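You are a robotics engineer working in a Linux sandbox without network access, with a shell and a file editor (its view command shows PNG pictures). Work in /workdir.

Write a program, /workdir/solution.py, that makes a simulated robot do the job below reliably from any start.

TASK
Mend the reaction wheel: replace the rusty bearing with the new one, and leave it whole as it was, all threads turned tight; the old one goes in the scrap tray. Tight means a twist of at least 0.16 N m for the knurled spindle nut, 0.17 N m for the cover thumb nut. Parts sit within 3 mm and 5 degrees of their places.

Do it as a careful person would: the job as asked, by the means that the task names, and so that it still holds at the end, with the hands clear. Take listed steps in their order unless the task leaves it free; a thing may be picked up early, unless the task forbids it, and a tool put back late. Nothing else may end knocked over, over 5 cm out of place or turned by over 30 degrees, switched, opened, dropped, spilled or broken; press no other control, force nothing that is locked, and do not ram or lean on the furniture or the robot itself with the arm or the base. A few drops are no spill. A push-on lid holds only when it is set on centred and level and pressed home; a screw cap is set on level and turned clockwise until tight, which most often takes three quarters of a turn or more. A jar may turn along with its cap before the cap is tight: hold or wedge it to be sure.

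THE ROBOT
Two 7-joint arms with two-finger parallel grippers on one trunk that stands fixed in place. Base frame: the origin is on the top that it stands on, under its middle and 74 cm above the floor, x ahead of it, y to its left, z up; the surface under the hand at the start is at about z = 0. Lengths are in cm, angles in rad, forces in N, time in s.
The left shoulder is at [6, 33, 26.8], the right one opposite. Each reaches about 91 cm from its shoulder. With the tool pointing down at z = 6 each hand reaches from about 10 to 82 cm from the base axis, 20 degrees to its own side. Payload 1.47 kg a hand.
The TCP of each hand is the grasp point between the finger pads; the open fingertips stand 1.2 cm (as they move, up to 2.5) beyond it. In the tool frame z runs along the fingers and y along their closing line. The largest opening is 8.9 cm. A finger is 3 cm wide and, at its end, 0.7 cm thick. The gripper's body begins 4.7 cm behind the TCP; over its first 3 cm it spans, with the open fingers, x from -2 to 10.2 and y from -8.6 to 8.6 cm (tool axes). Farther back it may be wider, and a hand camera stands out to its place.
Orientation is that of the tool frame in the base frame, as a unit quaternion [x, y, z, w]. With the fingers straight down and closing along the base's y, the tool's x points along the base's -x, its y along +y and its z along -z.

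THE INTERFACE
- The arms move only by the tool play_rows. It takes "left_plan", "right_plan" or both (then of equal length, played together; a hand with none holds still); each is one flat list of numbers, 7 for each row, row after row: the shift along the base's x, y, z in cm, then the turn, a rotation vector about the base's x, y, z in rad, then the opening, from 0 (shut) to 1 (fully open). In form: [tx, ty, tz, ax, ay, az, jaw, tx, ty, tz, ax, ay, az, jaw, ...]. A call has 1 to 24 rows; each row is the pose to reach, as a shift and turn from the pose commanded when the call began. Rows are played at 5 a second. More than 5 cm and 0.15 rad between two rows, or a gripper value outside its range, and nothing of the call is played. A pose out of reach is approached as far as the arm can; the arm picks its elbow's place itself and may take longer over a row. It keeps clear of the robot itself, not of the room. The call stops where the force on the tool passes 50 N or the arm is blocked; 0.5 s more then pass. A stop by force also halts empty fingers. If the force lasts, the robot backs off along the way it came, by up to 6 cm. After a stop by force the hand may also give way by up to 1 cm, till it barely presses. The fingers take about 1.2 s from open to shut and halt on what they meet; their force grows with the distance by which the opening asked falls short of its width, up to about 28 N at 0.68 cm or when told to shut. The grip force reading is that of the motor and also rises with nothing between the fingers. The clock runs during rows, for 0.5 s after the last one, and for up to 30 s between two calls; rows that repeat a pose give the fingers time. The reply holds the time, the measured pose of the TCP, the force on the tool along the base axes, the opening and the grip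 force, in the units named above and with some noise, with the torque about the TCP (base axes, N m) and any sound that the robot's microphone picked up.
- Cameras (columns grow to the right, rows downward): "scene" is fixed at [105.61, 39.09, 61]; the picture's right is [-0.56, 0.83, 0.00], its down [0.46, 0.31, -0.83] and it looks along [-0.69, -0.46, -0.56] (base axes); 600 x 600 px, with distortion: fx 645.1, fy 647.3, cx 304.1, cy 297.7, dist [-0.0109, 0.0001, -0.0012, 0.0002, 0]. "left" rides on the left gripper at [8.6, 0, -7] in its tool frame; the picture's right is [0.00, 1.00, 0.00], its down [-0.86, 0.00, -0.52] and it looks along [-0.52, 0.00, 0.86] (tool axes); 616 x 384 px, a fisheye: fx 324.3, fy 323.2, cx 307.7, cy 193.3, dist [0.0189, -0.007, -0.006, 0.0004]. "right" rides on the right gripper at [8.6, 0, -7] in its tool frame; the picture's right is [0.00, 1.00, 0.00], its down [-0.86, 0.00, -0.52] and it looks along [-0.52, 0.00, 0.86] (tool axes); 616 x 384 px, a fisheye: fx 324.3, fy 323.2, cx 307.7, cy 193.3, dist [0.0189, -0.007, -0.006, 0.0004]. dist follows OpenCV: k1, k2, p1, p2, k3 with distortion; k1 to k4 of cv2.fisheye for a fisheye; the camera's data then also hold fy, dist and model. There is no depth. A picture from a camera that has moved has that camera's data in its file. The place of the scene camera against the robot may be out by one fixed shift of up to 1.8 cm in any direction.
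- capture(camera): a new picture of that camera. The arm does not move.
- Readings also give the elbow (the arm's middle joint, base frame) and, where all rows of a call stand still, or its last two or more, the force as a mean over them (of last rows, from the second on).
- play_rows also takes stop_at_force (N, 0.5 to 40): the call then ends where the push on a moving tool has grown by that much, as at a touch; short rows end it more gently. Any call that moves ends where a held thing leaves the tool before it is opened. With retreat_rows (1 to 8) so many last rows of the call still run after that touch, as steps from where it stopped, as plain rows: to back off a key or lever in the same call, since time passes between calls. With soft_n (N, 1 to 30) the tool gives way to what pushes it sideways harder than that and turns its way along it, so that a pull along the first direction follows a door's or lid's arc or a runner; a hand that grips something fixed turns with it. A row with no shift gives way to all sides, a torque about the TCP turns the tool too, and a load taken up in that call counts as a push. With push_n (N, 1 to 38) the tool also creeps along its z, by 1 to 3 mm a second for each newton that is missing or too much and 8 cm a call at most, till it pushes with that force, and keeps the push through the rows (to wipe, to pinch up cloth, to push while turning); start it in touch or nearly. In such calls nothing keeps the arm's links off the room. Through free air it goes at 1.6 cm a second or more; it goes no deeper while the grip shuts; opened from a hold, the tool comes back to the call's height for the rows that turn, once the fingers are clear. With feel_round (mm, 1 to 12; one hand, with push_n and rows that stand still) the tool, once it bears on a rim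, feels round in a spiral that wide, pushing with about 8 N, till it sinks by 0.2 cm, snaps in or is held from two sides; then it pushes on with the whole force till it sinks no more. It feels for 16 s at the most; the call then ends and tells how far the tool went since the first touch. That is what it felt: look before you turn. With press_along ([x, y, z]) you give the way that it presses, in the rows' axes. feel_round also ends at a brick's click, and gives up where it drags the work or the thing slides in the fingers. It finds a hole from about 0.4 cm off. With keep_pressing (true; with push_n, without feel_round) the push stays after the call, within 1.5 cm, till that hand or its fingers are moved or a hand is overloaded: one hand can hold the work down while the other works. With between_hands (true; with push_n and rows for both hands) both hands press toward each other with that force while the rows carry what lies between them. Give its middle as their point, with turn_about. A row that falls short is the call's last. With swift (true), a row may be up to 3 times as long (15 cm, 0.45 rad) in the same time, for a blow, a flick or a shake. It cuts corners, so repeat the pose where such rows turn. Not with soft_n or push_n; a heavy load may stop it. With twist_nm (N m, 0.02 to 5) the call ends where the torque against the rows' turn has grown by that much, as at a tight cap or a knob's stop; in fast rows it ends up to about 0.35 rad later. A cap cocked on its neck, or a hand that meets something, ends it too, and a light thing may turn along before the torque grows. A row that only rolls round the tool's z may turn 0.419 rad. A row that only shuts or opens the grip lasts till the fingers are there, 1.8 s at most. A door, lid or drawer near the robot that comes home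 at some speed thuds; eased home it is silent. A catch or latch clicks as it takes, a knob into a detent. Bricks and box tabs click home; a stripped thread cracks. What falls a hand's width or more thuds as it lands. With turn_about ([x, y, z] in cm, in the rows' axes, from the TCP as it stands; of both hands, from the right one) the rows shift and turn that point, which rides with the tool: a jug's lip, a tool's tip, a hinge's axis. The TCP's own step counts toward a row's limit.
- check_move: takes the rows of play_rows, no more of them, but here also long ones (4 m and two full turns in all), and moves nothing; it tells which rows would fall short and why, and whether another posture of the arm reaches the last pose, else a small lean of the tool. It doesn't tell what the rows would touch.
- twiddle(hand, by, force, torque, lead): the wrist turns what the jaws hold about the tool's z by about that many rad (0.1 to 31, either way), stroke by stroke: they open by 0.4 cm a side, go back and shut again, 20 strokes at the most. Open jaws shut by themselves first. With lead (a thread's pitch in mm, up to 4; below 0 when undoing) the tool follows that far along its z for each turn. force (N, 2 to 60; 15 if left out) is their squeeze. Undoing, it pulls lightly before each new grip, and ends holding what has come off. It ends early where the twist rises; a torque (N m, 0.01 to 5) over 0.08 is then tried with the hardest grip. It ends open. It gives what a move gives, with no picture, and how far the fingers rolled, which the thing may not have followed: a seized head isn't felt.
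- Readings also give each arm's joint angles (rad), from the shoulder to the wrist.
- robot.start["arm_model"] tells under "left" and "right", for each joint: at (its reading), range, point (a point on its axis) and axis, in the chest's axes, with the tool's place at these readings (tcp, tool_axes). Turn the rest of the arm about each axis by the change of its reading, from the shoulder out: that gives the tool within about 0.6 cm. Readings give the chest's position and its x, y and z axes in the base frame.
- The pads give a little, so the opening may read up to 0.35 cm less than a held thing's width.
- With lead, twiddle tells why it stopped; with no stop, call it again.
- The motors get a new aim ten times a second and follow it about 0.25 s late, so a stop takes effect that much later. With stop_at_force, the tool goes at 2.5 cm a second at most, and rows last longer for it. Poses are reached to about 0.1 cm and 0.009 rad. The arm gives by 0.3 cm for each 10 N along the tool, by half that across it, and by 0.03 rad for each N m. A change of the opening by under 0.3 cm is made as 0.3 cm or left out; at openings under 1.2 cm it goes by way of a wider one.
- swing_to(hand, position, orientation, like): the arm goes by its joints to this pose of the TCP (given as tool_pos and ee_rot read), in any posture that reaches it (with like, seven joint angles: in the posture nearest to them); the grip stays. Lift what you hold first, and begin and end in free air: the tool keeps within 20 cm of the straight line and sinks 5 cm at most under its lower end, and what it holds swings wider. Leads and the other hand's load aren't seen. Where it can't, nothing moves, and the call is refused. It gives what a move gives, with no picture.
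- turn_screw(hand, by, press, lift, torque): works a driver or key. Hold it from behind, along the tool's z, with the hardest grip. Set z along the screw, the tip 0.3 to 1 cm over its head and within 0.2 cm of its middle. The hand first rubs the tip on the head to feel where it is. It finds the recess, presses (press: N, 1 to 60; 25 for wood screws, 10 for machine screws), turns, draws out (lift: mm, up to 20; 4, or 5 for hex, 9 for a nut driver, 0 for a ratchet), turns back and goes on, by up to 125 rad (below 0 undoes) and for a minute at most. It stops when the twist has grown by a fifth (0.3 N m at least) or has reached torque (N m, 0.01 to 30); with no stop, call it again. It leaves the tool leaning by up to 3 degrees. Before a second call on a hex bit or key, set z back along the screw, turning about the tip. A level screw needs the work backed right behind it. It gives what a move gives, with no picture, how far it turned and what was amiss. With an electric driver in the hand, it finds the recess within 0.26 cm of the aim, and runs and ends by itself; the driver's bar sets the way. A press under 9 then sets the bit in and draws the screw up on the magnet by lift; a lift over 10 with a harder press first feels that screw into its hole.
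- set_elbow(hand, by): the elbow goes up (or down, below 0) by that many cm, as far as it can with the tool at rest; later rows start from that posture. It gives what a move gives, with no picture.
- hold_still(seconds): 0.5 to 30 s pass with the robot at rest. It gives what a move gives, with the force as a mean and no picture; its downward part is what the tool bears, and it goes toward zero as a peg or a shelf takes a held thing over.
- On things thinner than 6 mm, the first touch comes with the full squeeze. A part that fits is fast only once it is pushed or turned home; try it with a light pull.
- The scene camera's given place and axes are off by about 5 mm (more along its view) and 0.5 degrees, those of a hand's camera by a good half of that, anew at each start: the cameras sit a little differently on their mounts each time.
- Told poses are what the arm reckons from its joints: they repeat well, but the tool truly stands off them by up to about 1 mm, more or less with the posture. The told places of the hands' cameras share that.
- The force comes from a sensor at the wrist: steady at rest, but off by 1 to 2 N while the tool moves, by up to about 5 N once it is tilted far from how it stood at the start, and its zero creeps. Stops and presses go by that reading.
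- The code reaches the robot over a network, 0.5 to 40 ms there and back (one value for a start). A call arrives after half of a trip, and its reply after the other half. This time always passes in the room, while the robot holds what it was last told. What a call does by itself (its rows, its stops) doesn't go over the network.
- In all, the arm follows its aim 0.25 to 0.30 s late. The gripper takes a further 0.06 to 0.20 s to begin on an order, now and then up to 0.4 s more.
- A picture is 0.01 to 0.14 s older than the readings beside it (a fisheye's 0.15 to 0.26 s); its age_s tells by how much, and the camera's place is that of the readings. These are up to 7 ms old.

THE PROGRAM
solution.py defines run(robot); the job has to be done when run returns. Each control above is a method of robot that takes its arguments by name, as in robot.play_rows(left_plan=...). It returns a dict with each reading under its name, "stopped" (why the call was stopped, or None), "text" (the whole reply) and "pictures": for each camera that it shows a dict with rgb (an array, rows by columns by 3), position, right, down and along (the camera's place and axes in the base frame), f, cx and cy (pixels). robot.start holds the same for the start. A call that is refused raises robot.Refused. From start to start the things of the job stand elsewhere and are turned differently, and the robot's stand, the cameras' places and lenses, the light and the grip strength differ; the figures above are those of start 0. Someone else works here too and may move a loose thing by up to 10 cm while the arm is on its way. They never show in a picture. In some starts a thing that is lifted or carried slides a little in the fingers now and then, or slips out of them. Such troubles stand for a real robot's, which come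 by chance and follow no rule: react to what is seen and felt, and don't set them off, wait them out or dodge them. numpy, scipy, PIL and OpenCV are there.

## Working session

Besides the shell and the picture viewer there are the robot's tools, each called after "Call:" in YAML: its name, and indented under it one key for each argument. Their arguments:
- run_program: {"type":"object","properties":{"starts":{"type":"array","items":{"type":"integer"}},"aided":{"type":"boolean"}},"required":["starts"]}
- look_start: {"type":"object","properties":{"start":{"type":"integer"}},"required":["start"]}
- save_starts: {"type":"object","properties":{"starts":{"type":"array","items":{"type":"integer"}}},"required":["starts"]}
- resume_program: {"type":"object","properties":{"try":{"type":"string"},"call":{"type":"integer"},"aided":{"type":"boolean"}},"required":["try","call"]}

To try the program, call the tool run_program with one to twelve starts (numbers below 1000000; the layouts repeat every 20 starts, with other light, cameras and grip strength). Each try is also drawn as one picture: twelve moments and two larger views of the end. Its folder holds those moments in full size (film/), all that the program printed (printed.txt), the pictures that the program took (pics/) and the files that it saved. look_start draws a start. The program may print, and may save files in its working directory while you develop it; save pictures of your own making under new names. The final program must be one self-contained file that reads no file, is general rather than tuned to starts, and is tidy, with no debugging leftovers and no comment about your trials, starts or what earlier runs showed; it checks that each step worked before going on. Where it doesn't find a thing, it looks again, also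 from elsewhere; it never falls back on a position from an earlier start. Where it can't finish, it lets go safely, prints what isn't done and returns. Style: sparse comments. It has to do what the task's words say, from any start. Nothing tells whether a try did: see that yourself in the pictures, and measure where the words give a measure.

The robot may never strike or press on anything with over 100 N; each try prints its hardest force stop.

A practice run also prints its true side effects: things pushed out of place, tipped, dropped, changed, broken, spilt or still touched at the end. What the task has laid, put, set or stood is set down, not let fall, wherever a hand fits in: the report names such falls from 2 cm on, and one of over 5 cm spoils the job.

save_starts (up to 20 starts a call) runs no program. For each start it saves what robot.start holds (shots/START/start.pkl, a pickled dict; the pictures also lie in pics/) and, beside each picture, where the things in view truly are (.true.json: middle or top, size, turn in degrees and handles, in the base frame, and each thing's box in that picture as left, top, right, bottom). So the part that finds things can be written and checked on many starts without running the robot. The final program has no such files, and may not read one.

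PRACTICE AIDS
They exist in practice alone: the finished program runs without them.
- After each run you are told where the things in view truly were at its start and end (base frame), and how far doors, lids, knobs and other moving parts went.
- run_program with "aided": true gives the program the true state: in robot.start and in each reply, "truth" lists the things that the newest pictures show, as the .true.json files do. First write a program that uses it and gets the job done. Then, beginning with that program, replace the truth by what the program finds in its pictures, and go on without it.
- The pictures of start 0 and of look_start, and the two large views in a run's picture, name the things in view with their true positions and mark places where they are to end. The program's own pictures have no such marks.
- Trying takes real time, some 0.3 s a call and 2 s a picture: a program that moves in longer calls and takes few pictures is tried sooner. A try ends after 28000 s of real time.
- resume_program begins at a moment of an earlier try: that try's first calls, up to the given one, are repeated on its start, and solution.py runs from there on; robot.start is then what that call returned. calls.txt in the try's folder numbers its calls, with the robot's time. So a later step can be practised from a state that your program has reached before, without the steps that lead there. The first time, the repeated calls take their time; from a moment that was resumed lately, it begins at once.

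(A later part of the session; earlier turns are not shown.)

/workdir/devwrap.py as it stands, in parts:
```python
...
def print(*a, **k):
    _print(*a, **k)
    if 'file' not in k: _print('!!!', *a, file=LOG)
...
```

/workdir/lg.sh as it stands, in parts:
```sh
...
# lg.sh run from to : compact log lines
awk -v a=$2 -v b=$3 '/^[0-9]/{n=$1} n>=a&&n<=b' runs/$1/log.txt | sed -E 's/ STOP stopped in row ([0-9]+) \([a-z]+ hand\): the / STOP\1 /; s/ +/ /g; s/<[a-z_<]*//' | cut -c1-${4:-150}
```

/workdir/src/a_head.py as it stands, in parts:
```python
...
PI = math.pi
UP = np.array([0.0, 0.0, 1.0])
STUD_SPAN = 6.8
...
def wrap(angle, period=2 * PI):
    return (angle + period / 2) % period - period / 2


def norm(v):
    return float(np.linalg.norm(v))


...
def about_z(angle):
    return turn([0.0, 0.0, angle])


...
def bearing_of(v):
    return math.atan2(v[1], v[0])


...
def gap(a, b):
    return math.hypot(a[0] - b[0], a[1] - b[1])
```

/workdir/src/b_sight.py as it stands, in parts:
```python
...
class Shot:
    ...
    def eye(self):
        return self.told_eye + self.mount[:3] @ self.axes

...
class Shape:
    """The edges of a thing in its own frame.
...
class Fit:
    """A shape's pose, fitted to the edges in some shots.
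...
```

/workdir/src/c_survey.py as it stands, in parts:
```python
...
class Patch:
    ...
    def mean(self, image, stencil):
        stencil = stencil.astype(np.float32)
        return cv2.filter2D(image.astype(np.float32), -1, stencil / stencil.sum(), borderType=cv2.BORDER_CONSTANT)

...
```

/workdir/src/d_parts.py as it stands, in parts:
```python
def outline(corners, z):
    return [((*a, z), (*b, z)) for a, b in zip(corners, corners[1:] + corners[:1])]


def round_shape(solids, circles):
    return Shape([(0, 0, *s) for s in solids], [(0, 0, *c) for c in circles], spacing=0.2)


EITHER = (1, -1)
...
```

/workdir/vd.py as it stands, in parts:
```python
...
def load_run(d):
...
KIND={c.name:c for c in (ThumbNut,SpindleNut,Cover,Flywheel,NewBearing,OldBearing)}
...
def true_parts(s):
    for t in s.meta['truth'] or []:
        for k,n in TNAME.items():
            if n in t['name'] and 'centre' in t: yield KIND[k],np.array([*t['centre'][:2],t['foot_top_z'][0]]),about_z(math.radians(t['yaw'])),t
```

```bash
cd /workdir && for s in 3 4 5; do echo == $s; grep -n -B6 -A3 "slipped out" runs/019_start$s/log.txt | sed -E 's/ +/ /g; s/<[a-z_<]*//' | cut -c1-190; done; echo == 12;  grep -n -B5 -A3 "slipped out" runs/018_start12/log.txt | sed -E 's/ +/ /g; s/<[a-z_<]*//' | cut -c1-190
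```

```text
== 3
236-270 427 r travel 9 [21.28 10.39 12.54] h1.23 l0.004 F[-0.1 0.0 0.3] T[0.05 0.02 -0.01] w5.07 j-0.08 e55 
237-271 428 r set_opening 1 [21.29 10.38 12.54] h1.23 l0.004 F[0.1 -0.3 0.4] T[0.05 0.02 -0.01] w4.41 j-0.08 e55 
238-272 430 r settle 4 [21.30 10.38 7.31] h1.23 l0.004 F[0.1 -0.2 0.4] T[0.05 0.03 -0.01] w4.41 j-0.18 e53 
239-273 431 r feel_to 4 stop_=7 [21.27 10.41 5.58] h1.23 l0.004 F[0.0 -0.1 0.4] T[0.03 0.03 -0.01] w4.41 j-0.22 e53 
240-274 432 r close_on 2 [21.27 10.39 5.57] h1.23 l0.004 F[-0.1 -0.3 0.5] T[0.06 0.02 -0.01] w3.12 j-0.22 e53 
241-275 435 r feel_to 13 stop_=14 [21.29 10.40 10.48] h1.23 l0.003 F[-0.1 -0.3 0.2] T[0.06 0.01 -0.01] w0.00 j-0.12 e54 STOP stopped in row 13 (right hand): the held thing left the tool 
242:!!! the rusty bearing slipped out of the fingers; trying again
243-276 437 r set_opening 1 [21.29 10.40 10.47] h1.23 l0.003 F[0.0 -0.3 0.4] T[0.05 0.01 -0.02] w1.01 j-0.12 e54 
244-277 438 r feel_to 6 stop_=14 [21.29 10.38 13.00] h1.23 l0.003 F[-0.1 -0.2 0.4] T[0.04 0.02 -0.03] w1.01 j-0.08 e55 
245-278 440 r set_opening 1 [21.32 10.38 13.01] h1.23 l0.002 F[-0.0 -0.2 0.3] T[0.04 0.02 -0.02] w8.87 j-0.08 e55 
== 4
327-378 646 l settle 3 [50.63 39.63 5.76] h0.14 l0.004 F[-0.2 0.3 0.2] T[-0.03 -0.02 -0.03] w7.12 j-0.04 e54 
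328-379 647 l settle 2 [50.62 39.63 5.76] h0.14 l0.003 F[-0.3 0.4 0.1] T[-0.06 -0.04 -0.02] w7.12 j-0.05 e54 
329-380 649 l feel_to 7 stop_=7 [50.67 39.65 3.03] h0.14 l0.003 F[-0.5 0.3 0.1] T[-0.04 -0.06 -0.02] w7.12 j-0.07 e53 
330-381 651 l close_on 2 [50.67 39.66 3.03] h0.14 l0.006 F[-0.3 0.1 0.3] T[-0.16 0.02 -0.08] w5.00 j-0.06 e53 
331-382 652 l lift 3 [50.68 39.68 8.01] h0.14 l0.007 F[-0.2 0.3 0.2] T[-0.03 -0.01 -0.01] w3.96 j-0.03 e54 STOP stopped in row 3 (left hand): the held thing left the tool; 
332-385 657 l travel 20 [29.66 13.65 11.85] h0.79 l0.000 F[-0.0 0.3 -0.2] T[-0.04 -0.04 -0.01] w0.00 j1.29 e55 
333:!!! the cover slipped out of the fingers; trying again
334-386 658 l set_opening 1 [29.66 13.65 11.84] h0.79 l0.000 F[-0.4 0.4 0.2] T[-0.06 -0.03 -0.01] w1.00 j1.29 e55 
335-387 660 l feel_to 3 stop_=14 [29.64 13.65 13.02] h0.79 l0.003 F[-0.4 0.1 -0.1] T[-0.01 -0.03 -0.03] w1.00 j1.29 e55 
336-388 661 l set_opening 1 [29.64 13.65 13.00] h0.79 l0.000 F[-0.3 0.1 -0.1] T[-0.02 -0.03 -0.02] w8.88 j1.29 e55 
--
407-476 799 l pick_up hold [50.45 39.60 10.00] h0.33 l0.003 F[-0.5 -0.2 0.1] T[0.03 -0.08 -0.03] w7.16 j0.13 e55 
408- sight cover shot 54 span 1.5 at [50.48 39.58 -0.00] yaw 18.8 sup 0.71 n 232 err [0.08 0.08 -0.00] yaw -160.0 tilt 0
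409-478 801 l settle 3 [50.44 39.60 5.78] h0.33 l0.003 F[-0.3 -0.2 0.0] T[0.05 -0.01 -0.01] w7.16 j0.08 e54 
410-479 803 l feel_to 7 stop_=7 [50.48 39.59 3.02] h0.33 l0.003 F[-0.3 -0.1 0.1] T[0.02 -0.03 -0.03] w7.16 j0.05 e53 
411-480 805 l close_on 2 [50.47 39.58 3.02] h0.33 l0.003 F[-0.3 -0.1 0.2] T[-0.07 0.08 -0.04] w5.00 j0.05 e53 
412-481 806 l lift 3 [50.47 39.59 8.04] h0.33 l0.002 F[-0.2 -0.4 -0.2] T[0.06 -0.01 -0.03] w3.44 j0.11 e54 STOP stopped in row 3 (left hand): the held thing left the tool; 
413:!!! the cover slipped out of the fingers; trying again
414-482 807 l set_opening 1 [50.48 39.59 8.05] h0.33 l0.003 F[0.1 -0.2 -0.1] T[0.03 0.02 -0.03] w4.44 j0.11 e54 
415-483 810 l feel_to 10 stop_=14 [50.48 39.60 13.06] h0.33 l0.003 F[-0.2 -0.1 0.1] T[0.01 -0.03 -0.02] w4.44 j0.15 e55 
416-484 811 l set_opening 1 [50.47 39.59 13.04] h0.33 l0.003 F[-0.3 0.1 0.0] T[0.01 -0.04 -0.02] w8.88 j0.15 e55 
== 5
272- sight spindle nut shot 34 span 1.5 at [19.78 -3.50 0.00] yaw -0.0 sup 0.53 n 62 err [0.08 0.10 0.00] yaw -18.0 tilt 0
273-316 533 l set_opening 1 [19.67 -3.49 9.59] h-1.21 l0.006 F[-0.9 0.3 -0.2] T[-0.06 -0.11 -0.01] w5.00 j-0.00 e56 
274-317 534 l settle 4 [19.75 -3.50 4.34] h-1.21 l0.006 F[-0.9 0.2 -0.1] T[-0.04 -0.12 0.00] w5.00 j0.01 e55 
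275-318 536 l feel_to 4 stop_=7 [19.79 -3.53 2.57] h-1.21 l0.006 F[-0.8 0.2 -0.2] T[-0.04 -0.12 -0.01] w5.00 j0.02 e54 
276-319 537 l close_on 2 [19.78 -3.53 2.62] h-1.21 l0.006 F[-1.0 0.4 0.6] T[-0.04 -0.14 -0.01] w2.76 j0.02 e54 
277-320 539 l lift 3 [19.80 -3.51 7.59] h-1.21 l0.006 F[-0.8 0.4 -0.4] T[-0.06 -0.12 -0.01] w0.00 j0.00 e56 STOP stopped in row 3 (left hand): the held thing left the tool; 
278:!!! the spindle nut slipped out of the fingers; trying again
279-321 540 l set_opening 1 [19.79 -3.51 7.60] h-1.21 l0.006 F[-0.9 0.4 -0.4] T[-0.05 -0.13 -0.01] w1.01 j0.00 e56 
280-322 542 l feel_to 11 stop_=14 [19.74 -3.50 13.00] h-1.21 l0.006 F[-0.8 0.3 -0.5] T[-0.05 -0.12 -0.01] w1.01 j-0.01 e56 
281-323 544 l set_opening 1 [19.74 -3.50 12.98] h-1.21 l0.006 F[-0.8 0.4 -0.5] T[-0.07 -0.10 -0.01] w8.86 j-0.01 e56 
== 12
```

```bash
cd /workdir && cat > t10.py <<'EOF'
from vd import *
def measure_load(shot, part, place, axes):
    if part.keyed:
        leeway, twists = [0.2, 0.2, 0.4, 0.06, 0.06, 0.05], np.arange(-0.28, 0.29, 0.07)
    elif part.radius > 2:
        leeway, twists = [0.15, 0.15, 0.4, 0.04, 0.04, 0], [0]
    else:
        leeway, twists = [0.12, 0.12, 0.25, 0, 0, 0], [0]
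    fits = [Fit([shot], part.shape, place - slide * UP, axes, leeway, (7, 5, 4, 3, 2, 1.5)[part.radius < 2:])
            for slide in (0, -0.25, 0.25, 0.5, 0.75, 1.0)]
    fit = max(fits, key=lambda f: f.support - 0.08 * norm(f.place - place))
    if part.keyed:
        fits = [Fit([shot], part.shape, fit.place, fit.axes @ about_z(t), leeway, (7, 5, 4, 3, 2, 1.5)) for t in twists]
        fit = max(fits, key=lambda f: f.support - 0.05 * abs(wrap(f.yaw - fit.yaw)))
    return fit
if __name__ == '__main__':
  for d in sorted(glob.glob('runs/01[89]_start*')):
    d = d[5:]
    for s in load_run(d):
        if s is None or not s.meta['load'] or 'check_load' not in s.meta['who']: continue
        name, off, ax = s.meta['load']; K = KIND[name]
        if name not in sys.argv[1:]: continue
        place, axes = s.tool_place + s.tool_axes @ off, s.tool_axes @ ax
        T = [t for t in true_parts(s) if t[0] is K]
        if not T: continue
        t = min(T, key=lambda t: norm(t[1] - place)); c = np.array(t[3]['centre']) - K.height / 2 * UP
        f = measure_load(s, K, place, axes)
        print(d, s.meta['k'], name[:6], 'true-bel', ((c - place) @ s.tool_axes).round(2), 'fit-true', ((f.place - c) @ s.tool_axes).round(2), 'sup %.2f' % f.support,
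              'yaw bel %.0f fit %.0f' % tuple(np.degrees(wrap(np.array([bearing_of(axes[:, 0]), f.yaw]) - math.radians(t[3]['yaw']), PI))) if K.keyed else '', 'tilt %.0f/%s' % (math.degrees(f.tilt), t[3]['tilt']))
EOF
python3 t10.py cover
```

```text
018_start0 20 cover true-bel [-0.07  0.11 -0.02] fit-true [ 0.08 -0.15 -0.01] sup 0.62 yaw bel -0 fit -1 tilt 0/0
018_start0 38 cover true-bel [-0.08  0.07 -0.01] fit-true [ 0.08 -0.09  0.  ] sup 0.61 yaw bel -1 fit -1 tilt 1/0
018_start1 20 cover true-bel [-0.05  0.05 -0.04] fit-true [ 0.03 -0.08  0.04] sup 0.60 yaw bel 0 fit -1 tilt 0/0
018_start1 42 cover true-bel [ 0.02  0.07 -0.04] fit-true [ 0.02 -0.08  0.05] sup 0.56 yaw bel -1 fit -1 tilt 1/1
018_start12 20 cover true-bel [-0.01  0.05  0.02] fit-true [ 0.01  0.01 -0.04] sup 0.63 yaw bel 0 fit 0 tilt 0/0
018_start12 46 cover true-bel [ 0.08 -0.02  0.01] fit-true [ 0.03  0.1  -0.02] sup 0.61 yaw bel -0 fit 0 tilt 1/0
019_start0 20 cover true-bel [-0.03 -0.01  0.01] fit-true [ 0.01 -0.03 -0.06] sup 0.63 yaw bel 0 fit -0 tilt 0/0
019_start0 46 cover true-bel [-0.06  0.01  0.03] fit-true [ 0.11 -0.04 -0.06] sup 0.55 yaw bel -1 fit -1 tilt 1/0
019_start10 20 cover true-bel [-0.08  0.02  0.04] fit-true [ 0.04  0.06 -0.03] sup 0.59 yaw bel 0 fit 1 tilt 0/0
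019_start11 20 cover true-bel [ 0.11  0.04 -0.03] fit-true [-0.17  0.02  0.04] sup 0.65 yaw bel 0 fit -0 tilt 0/0
019_start11 38 cover true-bel [ 0.07  0.07 -0.07] fit-true [-0.09 -0.03  0.05] sup 0.55 yaw bel -1 fit -1 tilt 0/0
019_start13 20 cover true-bel [ 0.11 -0.04 -0.06] fit-true [-0.03 -0.02  0.  ] sup 0.56 yaw bel 0 fit -0 tilt 0/0
019_start14 20 cover true-bel [-0.04 -0.05 -0.01] fit-true [-0.02 -0.01  0.04] sup 0.65 yaw bel -0 fit -1 tilt 0/0
019_start14 41 cover true-bel [ 0.02 -0.02  0.16] fit-true [-0.02  0.02  0.01] sup 0.59 yaw bel -4 fit 1 tilt 1/0
019_start14 42 cover true-bel [0.03 0.02 0.02] fit-true [ 0.23 -0.03 -0.02] sup 0.55 yaw bel -11 fit 1 tilt 4/7
019_start2 20 cover true-bel [-0.06 -0.   -0.03] fit-true [ 0.05 -0.04  0.03] sup 0.69 yaw bel 1 fit 1 tilt 1/0
019_start2 54 cover true-bel [-0.08  0.05 -0.02] fit-true [ 0.12 -0.11 -0.01] sup 0.62 yaw bel -0 fit -0 tilt 0/0
019_start3 20 cover true-bel [ 0.04 -0.   -0.02] fit-true [ 0.05  0.1  -0.01] sup 0.62 yaw bel -0 fit -1 tilt 0/0
019_start3 44 cover true-bel [ 0.06  0.03 -0.  ] fit-true [-0.11 -0.03 -0.  ] sup 0.54 yaw bel -1 fit 3 tilt 1/0
019_start4 20 cover true-bel [-0.07  0.03 -0.05] fit-true [ 0.1  -0.02 -0.  ] sup 0.61 yaw bel -0 fit -1 tilt 0/0
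019_start4 50 cover true-bel [-0.05  0.01  0.13] fit-true [ 0.08  0.05 -0.06] sup 0.58 yaw bel -5 fit -1 tilt 1/0
019_start4 51 cover true-bel [-0.09  0.04  0.04] fit-true [-0.12 -0.02 -0.07] sup 0.63 yaw bel -11 fit 1 tilt 7/7
019_start4 52 cover true-bel [-0.1  -0.07  0.02] fit-true [-0.13  0.03 -0.06] sup 0.63 yaw bel -11 fit 1 tilt 6/6
019_start4 59 cover true-bel [-0.16  0.02  0.18] fit-true [ 0.14  0.07 -0.07] sup 0.61 yaw bel -5 fit 1 tilt 0/0
019_start4 60 cover true-bel [-0.44  0.   -0.21] fit-true [ 0.4   0.   -0.02] sup 0.25 yaw bel -11 fit 0 tilt 1/6
019_start4 61 cover true-bel [-0.49 -0.05 -0.2 ] fit-true [ 0.65  0.   -0.12] sup 0.29 yaw bel -11 fit -0 tilt 1/8
019_start4 64 cover true-bel [-0.15 -0.02 -0.  ] fit-true [ 0.06  0.07 -0.02] sup 0.58 yaw bel -1 fit -1 tilt 1/0
019_start5 20 cover true-bel [-0.02 -0.06 -0.06] fit-true [-0.06  0.03  0.1 ] sup 0.64 yaw bel 0 fit -0 tilt 0/0
019_start6 20 cover true-bel [ 0.1   0.06 -0.03] fit-true [-0.09 -0.04  0.01] sup 0.59 yaw bel 0 fit -0 tilt 1/0
019_start6 42 cover true-bel [ 0.07 -0.03  0.07] fit-true [-0.04  0.02 -0.07] sup 0.57 yaw bel -1 fit 1 tilt 0/0
019_start9 20 cover true-bel [-0.22 -0.01 -0.01] fit-true [ 0.22 -0.02 -0.01] sup 0.56 yaw bel -0 fit -1 tilt 0/0
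019_start9 41 cover true-bel [-0.12 -0.1  -0.03] fit-true [0.14 0.09 0.01] sup 0.59 yaw bel -1 fit -1 tilt 0/0
```

```bash
cd /workdir && cat > t11.py <<'EOF'
from vd import *
ROUND = round_shape([(2.3, 0.4, 3.3)], [(5.43, 0.35), (2.3, 3.35)])
EARS = Shape(solids=[(0, 0, 2.3, 0.4, 3.3)], circles=[(s * STUD_SPAN, 0, 0.38, 0.38) for s in EITHER],
        lines=[line for s in EITHER for line in outline([(s * 5.5, 1), (s * 7.9, 1), (s * 7.9, -1), (s * 5.5, -1)], 0.35)[:3]], spacing=0.15)
def ear_fit(shots, place, axes, span):
    fits = [(Fit(shots, EARS, place, axes @ about_z(t), [0.06, 0.06, 0.03, 0, 0, 0.04], (4, 3, 2, 1.5)), t) for t in np.arange(-span, span + 0.01, 0.05)]
    return max(fits, key=lambda f: f[0].support * min(f[0].count / 30, 1) - 0.03 * abs(f[1]))[0]
for d in sorted(glob.glob('runs/01[89]_start*')):
    d = d[5:]
    for s in load_run(d):
        if s is None: continue
        T = [t for t in true_parts(s) if t[0] is Cover]
        if not T: continue
        t = T[0]; c = np.array(t[3]['centre']) - 1.65 * UP; who = s.meta['who']
        if s.meta['load'] and s.meta['load'][0] == 'cover':
            name, off, ax = s.meta['load']; place, axes = s.tool_place + s.tool_axes @ off, s.tool_axes @ ax
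            fits = [Fit([s], ROUND, place - slide * UP, axes, [0.2, 0.2, 0.4, 0.06, 0.06, 0], (7, 5, 4, 3, 2, 1.5)) for slide in (0, -0.25, 0.25, 0.5, 0.75, 1.0)]
            f = max(fits, key=lambda f: f.support - 0.08 * norm(f.place - place)); kind = 'held'; span = 0.4
        elif gap(c, s.tool_place) < 1.5 and s.tool_place[2] < 17 and s.meta['k'] > 18 and not s.meta['load']:
            f = Fit([s], ROUND, c + (0.1, 0.1, 0), np.eye(3), [0.3, 0.3, 0.05, 0, 0, 0], (4, 3, 2, 1.5)); kind = 'rest%.0f' % c[2]; span = PI / 2
        else: continue
        t0 = time.time(); e = ear_fit([s], f.place, f.axes, span)
        print(d[2:], s.meta['k'], kind, ((f.place - c) @ s.tool_axes).round(2), 'sup %.2f ear %.2f n%d' % (f.support, e.support, e.count), 'dyaw %.1f' % np.degrees(wrap(e.yaw - math.radians(t[3]['yaw']), PI)), 'tilt %.0f/%s' % (math.degrees(f.tilt), t[3]['tilt']), '%.1fs' % (time.time() - t0))
EOF
python3 t11.py | awk '{printf "%s%s", $0, (NR%2? "  |  ":"\n")}' | sed 's/ \+/ /g; s/_start/_/g'
```

```text
8_0 20 held [ 0.04 -0.14 0.01] sup 0.74 ear 0.18 n97 dyaw -0.3 tilt 0/0 0.1s | 8_0 21 rest0 [ 0.02 -0.07 0.03] sup 0.86 ear 0.44 n130 dyaw 0.6 tilt 0/0 0.3s
8_0 37 rest0 [ 0.02 -0.04 0.03] sup 0.86 ear 0.50 n130 dyaw 0.6 tilt 0/0 0.3s | 8_0 38 held [ 0.05 -0.1 0.03] sup 0.73 ear 0.33 n99 dyaw -0.9 tilt 0/0 0.1s
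8_0 39 rest5 [ 0.11 -0.11 0.02] sup 0.82 ear 0.49 n130 dyaw -1.1 tilt 0/0 0.3s | 8_1 20 held [ 0.02 -0.09 0.06] sup 0.70 ear 0.38 n98 dyaw 0.9 tilt 0/0 0.1s
8_1 21 rest0 [-0.03 -0.1 0.03] sup 0.71 ear 0.52 n130 dyaw -1.0 tilt 0/0 0.3s | 8_1 41 rest0 [-0.04 -0.13 0.02] sup 0.70 ear 0.54 n130 dyaw -0.9 tilt 0/0 0.3s
8_1 42 held [ 0.03 -0.09 0.06] sup 0.71 ear 0.36 n98 dyaw 1.0 tilt 1/1 0.1s | 8_1 43 rest5 [-0. -0.01 0.01] sup 0.77 ear 0.43 n130 dyaw -0.8 tilt 0/0 0.3s
8_12 20 held [ 0.02 0. -0.03] sup 0.74 ear 0.40 n102 dyaw 1.2 tilt 0/0 0.1s | 8_12 21 rest0 [0.04 0. 0.01] sup 0.75 ear 0.53 n130 dyaw -0.7 tilt 0/0 0.3s
8_12 45 rest0 [0.04 0.01 0.01] sup 0.71 ear 0.53 n130 dyaw -0.7 tilt 0/0 0.3s | 8_12 46 held [-0.01 0.08 0.02] sup 0.74 ear 0.35 n104 dyaw 1.8 tilt 0/0 0.1s
8_12 47 rest5 [-0.03 0.09 0.02] sup 0.80 ear 0.42 n130 dyaw -0.4 tilt 0/0 0.3s | 9_0 20 held [-0.02 -0.03 -0.04] sup 0.76 ear 0.26 n96 dyaw 0.1 tilt 0/0 0.1s
9_0 21 rest0 [-0.02 -0.1 0.04] sup 0.86 ear 0.51 n130 dyaw 1.4 tilt 0/0 0.3s | 9_0 45 rest0 [-0.04 -0.1 0.04] sup 0.85 ear 0.50 n130 dyaw -0.4 tilt 0/0 0.3s
9_0 46 held [ 0.08 -0.04 -0.04] sup 0.70 ear 0.33 n94 dyaw 1.0 tilt 1/0 0.1s | 9_0 47 rest5 [ 0.07 -0.11 0.01] sup 0.84 ear 0.42 n130 dyaw -1.2 tilt 0/0 0.3s
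9_10 20 held [ 0.02 0.06 -0.02] sup 0.69 ear 0.41 n99 dyaw 0.6 tilt 0/0 0.1s | 9_10 21 rest0 [0.04 0.1 0.02] sup 0.70 ear 0.51 n130 dyaw 1.1 tilt 0/0 0.3s
9_11 20 held [-0.16 0.01 0.05] sup 0.79 ear 0.41 n106 dyaw -0.2 tilt 0/0 0.1s | 9_11 21 rest0 [-0.08 0.04 0.03] sup 0.72 ear 0.56 n130 dyaw 1.0 tilt 0/0 0.3s
9_11 37 rest0 [-0.07 0.04 0.03] sup 0.70 ear 0.54 n130 dyaw 1.0 tilt 0/0 0.3s | 9_11 38 held [-0.09 -0.03 0.06] sup 0.71 ear 0.36 n105 dyaw 1.1 tilt 0/0 0.1s
9_11 39 rest5 [-0.06 -0.05 0.02] sup 0.83 ear 0.44 n130 dyaw -1.1 tilt 0/0 0.3s | 9_13 20 held [-0.1 -0.03 0.04] sup 0.74 ear 0.22 n98 dyaw 0.3 tilt 0/0 0.1s
9_13 21 rest0 [-0.04 -0.02 0.03] sup 0.82 ear 0.51 n130 dyaw 1.3 tilt 0/0 0.3s | 9_14 20 held [-0.03 -0.01 0.05] sup 0.77 ear 0.33 n89 dyaw 0.4 tilt 0/0 0.1s
9_14 21 rest0 [0.03 0. 0.04] sup 0.65 ear 0.53 n130 dyaw 0.9 tilt 0/0 0.3s | 9_14 40 rest0 [ 0.03 -0.02 0.04] sup 0.66 ear 0.54 n130 dyaw 0.9 tilt 0/0 0.3s
9_14 41 held [-0.03 0.01 0.03] sup 0.73 ear 0.45 n97 dyaw 0.6 tilt 0/0 0.1s | 9_14 42 held [ 0.22 -0.04 -0.01] sup 0.63 ear 0.48 n84 dyaw -0.4 tilt 4/7 0.1s
9_14 43 rest5 [0.07 0.05 0.03] sup 0.82 ear 0.55 n130 dyaw -1.2 tilt 0/0 0.3s | 9_2 20 held [ 0.06 -0.04 0.03] sup 0.75 ear 0.56 n95 dyaw 1.1 tilt 0/0 0.1s
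9_2 21 rest0 [ 0.09 -0.15 0.02] sup 0.65 ear 0.59 n130 dyaw 1.6 tilt 0/0 0.3s | 9_2 53 rest0 [ 0.04 -0.16 0.03] sup 0.73 ear 0.55 n130 dyaw 1.7 tilt 0/0 0.3s
9_2 54 held [ 0.09 -0.11 0.01] sup 0.73 ear 0.45 n99 dyaw -0.5 tilt 0/0 0.1s | 9_2 55 rest5 [ 0.06 -0.12 0. ] sup 0.68 ear 0.51 n130 dyaw -0.5 tilt 0/0 0.3s
9_3 20 held [0.02 0.1 0.01] sup 0.76 ear 0.38 n96 dyaw -1.1 tilt 0/0 0.1s | 9_3 21 rest0 [-0.01 0.09 0.01] sup 0.67 ear 0.51 n130 dyaw 0.9 tilt 0/0 0.3s
9_3 43 rest0 [-0.03 0.1 0.01] sup 0.64 ear 0.52 n130 dyaw 0.9 tilt 0/0 0.3s | 9_3 44 held [-0.09 -0.04 0. ] sup 0.74 ear 0.34 n97 dyaw 1.1 tilt 0/0 0.1s
9_3 45 rest5 [-0.08 -0.04 -0. ] sup 0.77 ear 0.38 n130 dyaw 1.1 tilt 0/0 0.3s | 9_4 20 held [ 0.06 -0.02 0.02] sup 0.77 ear 0.30 n106 dyaw -1.0 tilt 0/0 0.1s
9_4 21 rest0 [ 0.09 -0.03 0.03] sup 0.83 ear 0.54 n130 dyaw -1.3 tilt 0/0 0.3s | 9_4 39 rest0 [ 0.06 -0.04 0.03] sup 0.83 ear 0.44 n130 dyaw -1.4 tilt 0/0 0.3s
9_4 49 rest0 [ 0.08 -0.04 0.03] sup 0.85 ear 0.54 n130 dyaw 1.4 tilt 0/0 0.3s | 9_4 50 held [ 0.04 0.03 -0.01] sup 0.71 ear 0.37 n110 dyaw 0.5 tilt 0/0 0.1s
9_4 51 held [-0.12 -0.02 -0.07] sup 0.77 ear 0.39 n127 dyaw 1.1 tilt 7/7 0.1s | 9_4 52 held [-0.13 0.03 -0.05] sup 0.80 ear 0.38 n127 dyaw 0.5 tilt 6/6 0.1s
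9_4 53 rest0 [ 0.13 -0.08 0.03] sup 0.81 ear 0.55 n130 dyaw -1.2 tilt 0/0 0.3s | 9_4 54 rest0 [ 0.12 -0.06 0.02] sup 0.82 ear 0.52 n130 dyaw -1.3 tilt 0/0 0.3s
9_4 58 rest0 [ 0.15 -0.05 0.03] sup 0.80 ear 0.46 n130 dyaw -0.5 tilt 0/0 0.3s | 9_4 59 held [ 0.12 0.06 -0.06] sup 0.74 ear 0.38 n108 dyaw 1.0 tilt 0/0 0.1s
9_4 60 held [-0.06 0.03 -0.04] sup 0.62 ear 0.39 n127 dyaw 0.7 tilt 6/6 0.1s | 9_4 61 held [-0.07 0.02 -0.06] sup 0.69 ear 0.39 n127 dyaw 0.6 tilt 8/8 0.1s
9_4 62 rest0 [0.03 0.03 0.03] sup 0.82 ear 0.53 n130 dyaw -0.8 tilt 0/0 0.3s | 9_4 63 rest0 [0.06 0.03 0.03] sup 0.82 ear 0.52 n130 dyaw -0.8 tilt 0/0 0.3s
9_4 64 held [ 0.09 0.07 -0.02] sup 0.73 ear 0.35 n106 dyaw 0.8 tilt 0/0 0.1s | 9_4 65 rest5 [0.1 0.08 0.02] sup 0.81 ear 0.45 n130 dyaw -1.2 tilt 0/0 0.3s
9_5 20 held [-0.09 0.02 0.11] sup 0.80 ear 0.33 n95 dyaw 0.5 tilt 0/0 0.1s | 9_5 21 rest0 [-0.11 -0.04 0.05] sup 0.79 ear 0.55 n130 dyaw 0.2 tilt 0/0 0.3s
9_6 20 held [-0.09 -0.05 0.02] sup 0.75 ear 0.43 n101 dyaw 0.4 tilt 0/0 0.1s | 9_6 21 rest0 [0.02 0.06 0.02] sup 0.74 ear 0.53 n130 dyaw -1.4 tilt 0/0 0.3s
9_6 41 rest0 [-0.02 0.03 0.02] sup 0.75 ear 0.53 n130 dyaw -1.4 tilt 0/0 0.3s | 9_6 42 held [-0.08 0.03 -0.05] sup 0.73 ear 0.37 n102 dyaw 1.0 tilt 0/0 0.1s
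9_6 43 rest5 [-0.04 -0.08 0.01] sup 0.82 ear 0.42 n130 dyaw 1.1 tilt 0/0 0.3s | 9_9 20 held [ 0.19 -0.02 0.01] sup 0.76 ear 0.39 n103 dyaw 0.2 tilt 0/0 0.1s
9_9 21 rest0 [ 0.15 -0.01 0.05] sup 0.86 ear 0.53 n130 dyaw 0.1 tilt 0/0 0.3s | 9_9 40 rest0 [0.14 0.01 0.04] sup 0.87 ear 0.54 n130 dyaw 0.2 tilt 0/0 0.3s
9_9 41 held [0.14 0.07 0.04] sup 0.73 ear 0.34 n104 dyaw 0.8 tilt 0/0 0.1s | 9_9 42 rest5 [0.16 0.05 0.02] sup 0.86 ear 0.48 n130 dyaw -1.5 tilt 0/0 0.3s
```

```bash
cd /workdir && cat > t12.py <<'EOF'
from vd import *
ROUND = round_shape([(2.3, 0.4, 3.3)], [(5.43, 0.35), (2.3, 3.35)])
D = []
for d in sorted(glob.glob('runs/01[89]_start*')):
    for s in load_run(d[5:]):
        if s is None: continue
        T = [t for t in true_parts(s) if t[0] is Cover]
        if not T: continue
        t = T[0]; c = np.array(t[3]['centre']) - 1.65 * UP
        if gap(c, s.tool_place) < 1.5 and s.tool_place[2] < 17 and s.meta['k'] > 18 and t[3]['tilt'] == 0:
            f = Fit([s], ROUND, c, t[2], [0.3, 0.3, 0.05, 0, 0, 0], (4, 3, 2, 1.5)); D.append((s, f, bool(s.meta['load'])))
def test(w=1.0, e=7.9, r=0.38, z=0.35, b=5.5, zh=None):
    E = Shape(solids=[(0, 0, 2.3, 0.4, 3.3)], circles=[(s * STUD_SPAN, 0, r, zh or z) for s in EITHER],
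        lines=[line for s in EITHER for line in outline([(s * b, w), (s * e, w), (s * e, -w), (s * b, -w)], z)[:3]], spacing=0.15)
    F = [Fit([s], E, f.place, f.axes, [0.06, 0.06, 0.03, 0, 0, 0.04], (4, 3, 2, 1.5)) for s, f, h in D]
    H = np.array([h for _, _, h in D]); S = np.array([f.support for f in F]); Y = np.degrees([wrap(f.yaw - g.yaw) for f, (_, g, _) in zip(F, D)])
    print(dict(w=w, e=e, r=r, z=z, b=b), 'rest %.3f held %.3f min %.2f yawrms %.2f' % (S[~H].mean(), S[H].mean(), S.min(), np.sqrt((Y ** 2).mean())))
for w in (0.85, 1.0, 1.1, 1.15, 1.2): test(w=w)
for e in (7.8, 7.95, 8.0): test(w=1.12, e=e)
for r in (0.3, 0.34, 0.42, 0.46): test(w=1.12, r=r)
for z in (0.3, 0.4, 0.45): test(w=1.12, z=z)
EOF
python3 t12.py
```

```text
{'w': 0.85, 'e': 7.9, 'r': 0.38, 'z': 0.35, 'b': 5.5} rest 0.323 held 0.241 min 0.16 yawrms 0.49
{'w': 1.0, 'e': 7.9, 'r': 0.38, 'z': 0.35, 'b': 5.5} rest 0.494 held 0.366 min 0.25 yawrms 0.48
{'w': 1.1, 'e': 7.9, 'r': 0.38, 'z': 0.35, 'b': 5.5} rest 0.727 held 0.597 min 0.43 yawrms 0.37
{'w': 1.15, 'e': 7.9, 'r': 0.38, 'z': 0.35, 'b': 5.5} rest 0.599 held 0.420 min 0.32 yawrms 0.27
{'w': 1.2, 'e': 7.9, 'r': 0.38, 'z': 0.35, 'b': 5.5} rest 0.535 held 0.394 min 0.25 yawrms 0.35
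{'w': 1.12, 'e': 7.8, 'r': 0.38, 'z': 0.35, 'b': 5.5} rest 0.636 held 0.516 min 0.42 yawrms 0.37
{'w': 1.12, 'e': 7.95, 'r': 0.38, 'z': 0.35, 'b': 5.5} rest 0.776 held 0.686 min 0.49 yawrms 0.36
{'w': 1.12, 'e': 8.0, 'r': 0.38, 'z': 0.35, 'b': 5.5} rest 0.695 held 0.662 min 0.47 yawrms 0.36
{'w': 1.12, 'e': 7.9, 'r': 0.3, 'z': 0.35, 'b': 5.5} rest 0.856 held 0.579 min 0.39 yawrms 0.37
{'w': 1.12, 'e': 7.9, 'r': 0.34, 'z': 0.35, 'b': 5.5} rest 0.869 held 0.658 min 0.48 yawrms 0.37
{'w': 1.12, 'e': 7.9, 'r': 0.42, 'z': 0.35, 'b': 5.5} rest 0.669 held 0.541 min 0.39 yawrms 0.37
{'w': 1.12, 'e': 7.9, 'r': 0.46, 'z': 0.35, 'b': 5.5} rest 0.657 held 0.545 min 0.39 yawrms 0.37
{'w': 1.12, 'e': 7.9, 'r': 0.38, 'z': 0.3, 'b': 5.5} rest 0.679 held 0.586 min 0.45 yawrms 0.37
{'w': 1.12, 'e': 7.9, 'r': 0.38, 'z': 0.4, 'b': 5.5} rest 0.759 held 0.587 min 0.43 yawrms 0.35
{'w': 1.12, 'e': 7.9, 'r': 0.38, 'z': 0.45, 'b': 5.5} rest 0.745 held 0.571 min 0.42 yawrms 0.34
```

```bash
cd /workdir && sed -i '/^for w in/,$d' t12.py && cat >> t12.py <<'EOF'
for w, e, r, z in ((1.08,7.95,.33,.35),(1.1,7.95,.33,.35),(1.08,7.93,.33,.38),(1.06,7.93,.34,.38),(1.08,7.9,.34,.4),(1.09,7.97,.335,.33)): test(w=w,e=e,r=r,z=z)
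# part dims: maximise support over sight shots
def dims(K, circles, solids):
    shp = round_shape(solids, circles); S = []; Z = []
    for s, c in DD[K]:
        f = Fit([s], shp, c, np.eye(3), [0.3, 0.3, 0.03, 0, 0, 0], (3, 2, 1.5)); S.append(f.support)
    return np.mean(S), np.min(S)
DD = {}
for d in sorted(glob.glob('runs/01[89]_start*')):
    for s in load_run(d[5:]):
        if s is None or s.meta['load']: continue
        for K, c, _, t in true_parts(s):
            if gap(c, s.tool_place) < 1.0 and s.tool_place[2] < 17 and s.meta['k'] > 16 and t['tilt'] == 0 and (c[2] < 0.5 or 'check_seat' in s.meta['who'] and abs(s.tool_place[2] - K.grip - 7 - c[2]) < 0.4): DD.setdefault(K, []).append((s, c))
for K in (ThumbNut, SpindleNut, Flywheel, NewBearing, Cover):
    C = [[c[2], c[3]] for c in K.shape.circles if c[0] == 0]; So = [s[2:] for s in K.shape.solids if s[0] == 0]
    DD[K] = DD[K][::max(1, len(DD[K]) // 30)]
    best = dims(K, C, So); print(K.name, len(DD[K]), 'start', C, '%.3f %.2f' % best)
    for it in range(2):
      for i in range(len(C)):
        for dlt in (0.02, -0.02):
            while True:
                C2 = [list(c) for c in C]; C2[i][0] = round(C2[i][0] + dlt, 3); r = dims(K, C2, So)
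                if r[0] > best[0] + 0.002: C, best = C2, r
                else: break
    print('   ->', C, '%.3f %.2f' % best)
EOF
python3 t12.py
```

```text
{'w': 1.08, 'e': 7.95, 'r': 0.33, 'z': 0.35, 'b': 5.5} rest 0.753 held 0.541 min 0.43 yawrms 0.36
{'w': 1.1, 'e': 7.95, 'r': 0.33, 'z': 0.35, 'b': 5.5} rest 0.838 held 0.694 min 0.57 yawrms 0.38
{'w': 1.08, 'e': 7.93, 'r': 0.33, 'z': 0.38, 'b': 5.5} rest 0.783 held 0.579 min 0.45 yawrms 0.37
{'w': 1.06, 'e': 7.93, 'r': 0.34, 'z': 0.38, 'b': 5.5} rest 0.623 held 0.533 min 0.44 yawrms 0.32
{'w': 1.08, 'e': 7.9, 'r': 0.34, 'z': 0.4, 'b': 5.5} rest 0.786 held 0.623 min 0.42 yawrms 0.37
{'w': 1.09, 'e': 7.97, 'r': 0.335, 'z': 0.33, 'b': 5.5} rest 0.772 held 0.600 min 0.44 yawrms 0.36
thumb nut 43 start [[1.16, 2.0], [0.315, 2.0]] 0.656 0.43
   -> [[1.14, 2.0], [0.315, 2.0]] 0.662 0.48
spindle nut 46 start [[1.36, 1.5], [0.52, 1.5]] 0.652 0.29
   -> [[1.4, 1.5], [0.5, 1.5]] 0.678 0.34
flywheel 38 start [[4.48, 1.6], [1.78, 3.1], [0.55, 3.1]] 0.547 0.35
   -> [[4.52, 1.6], [1.72, 3.1], [0.55, 3.1]] 0.708 0.57
new bearing 32 start [[1.58, 1.4], [1.35, 1.4], [0.82, 1.4], [0.55, 1.4]] 0.590 0.34
   -> [[1.6, 1.4], [1.37, 1.4], [0.84, 1.4], [0.57, 1.4]] 0.653 0.38
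cover 42 start [[5.43, 0.35], [2.3, 3.35]] 0.791 0.63
   -> [[5.43, 0.35], [2.3, 3.35]] 0.791 0.63
```

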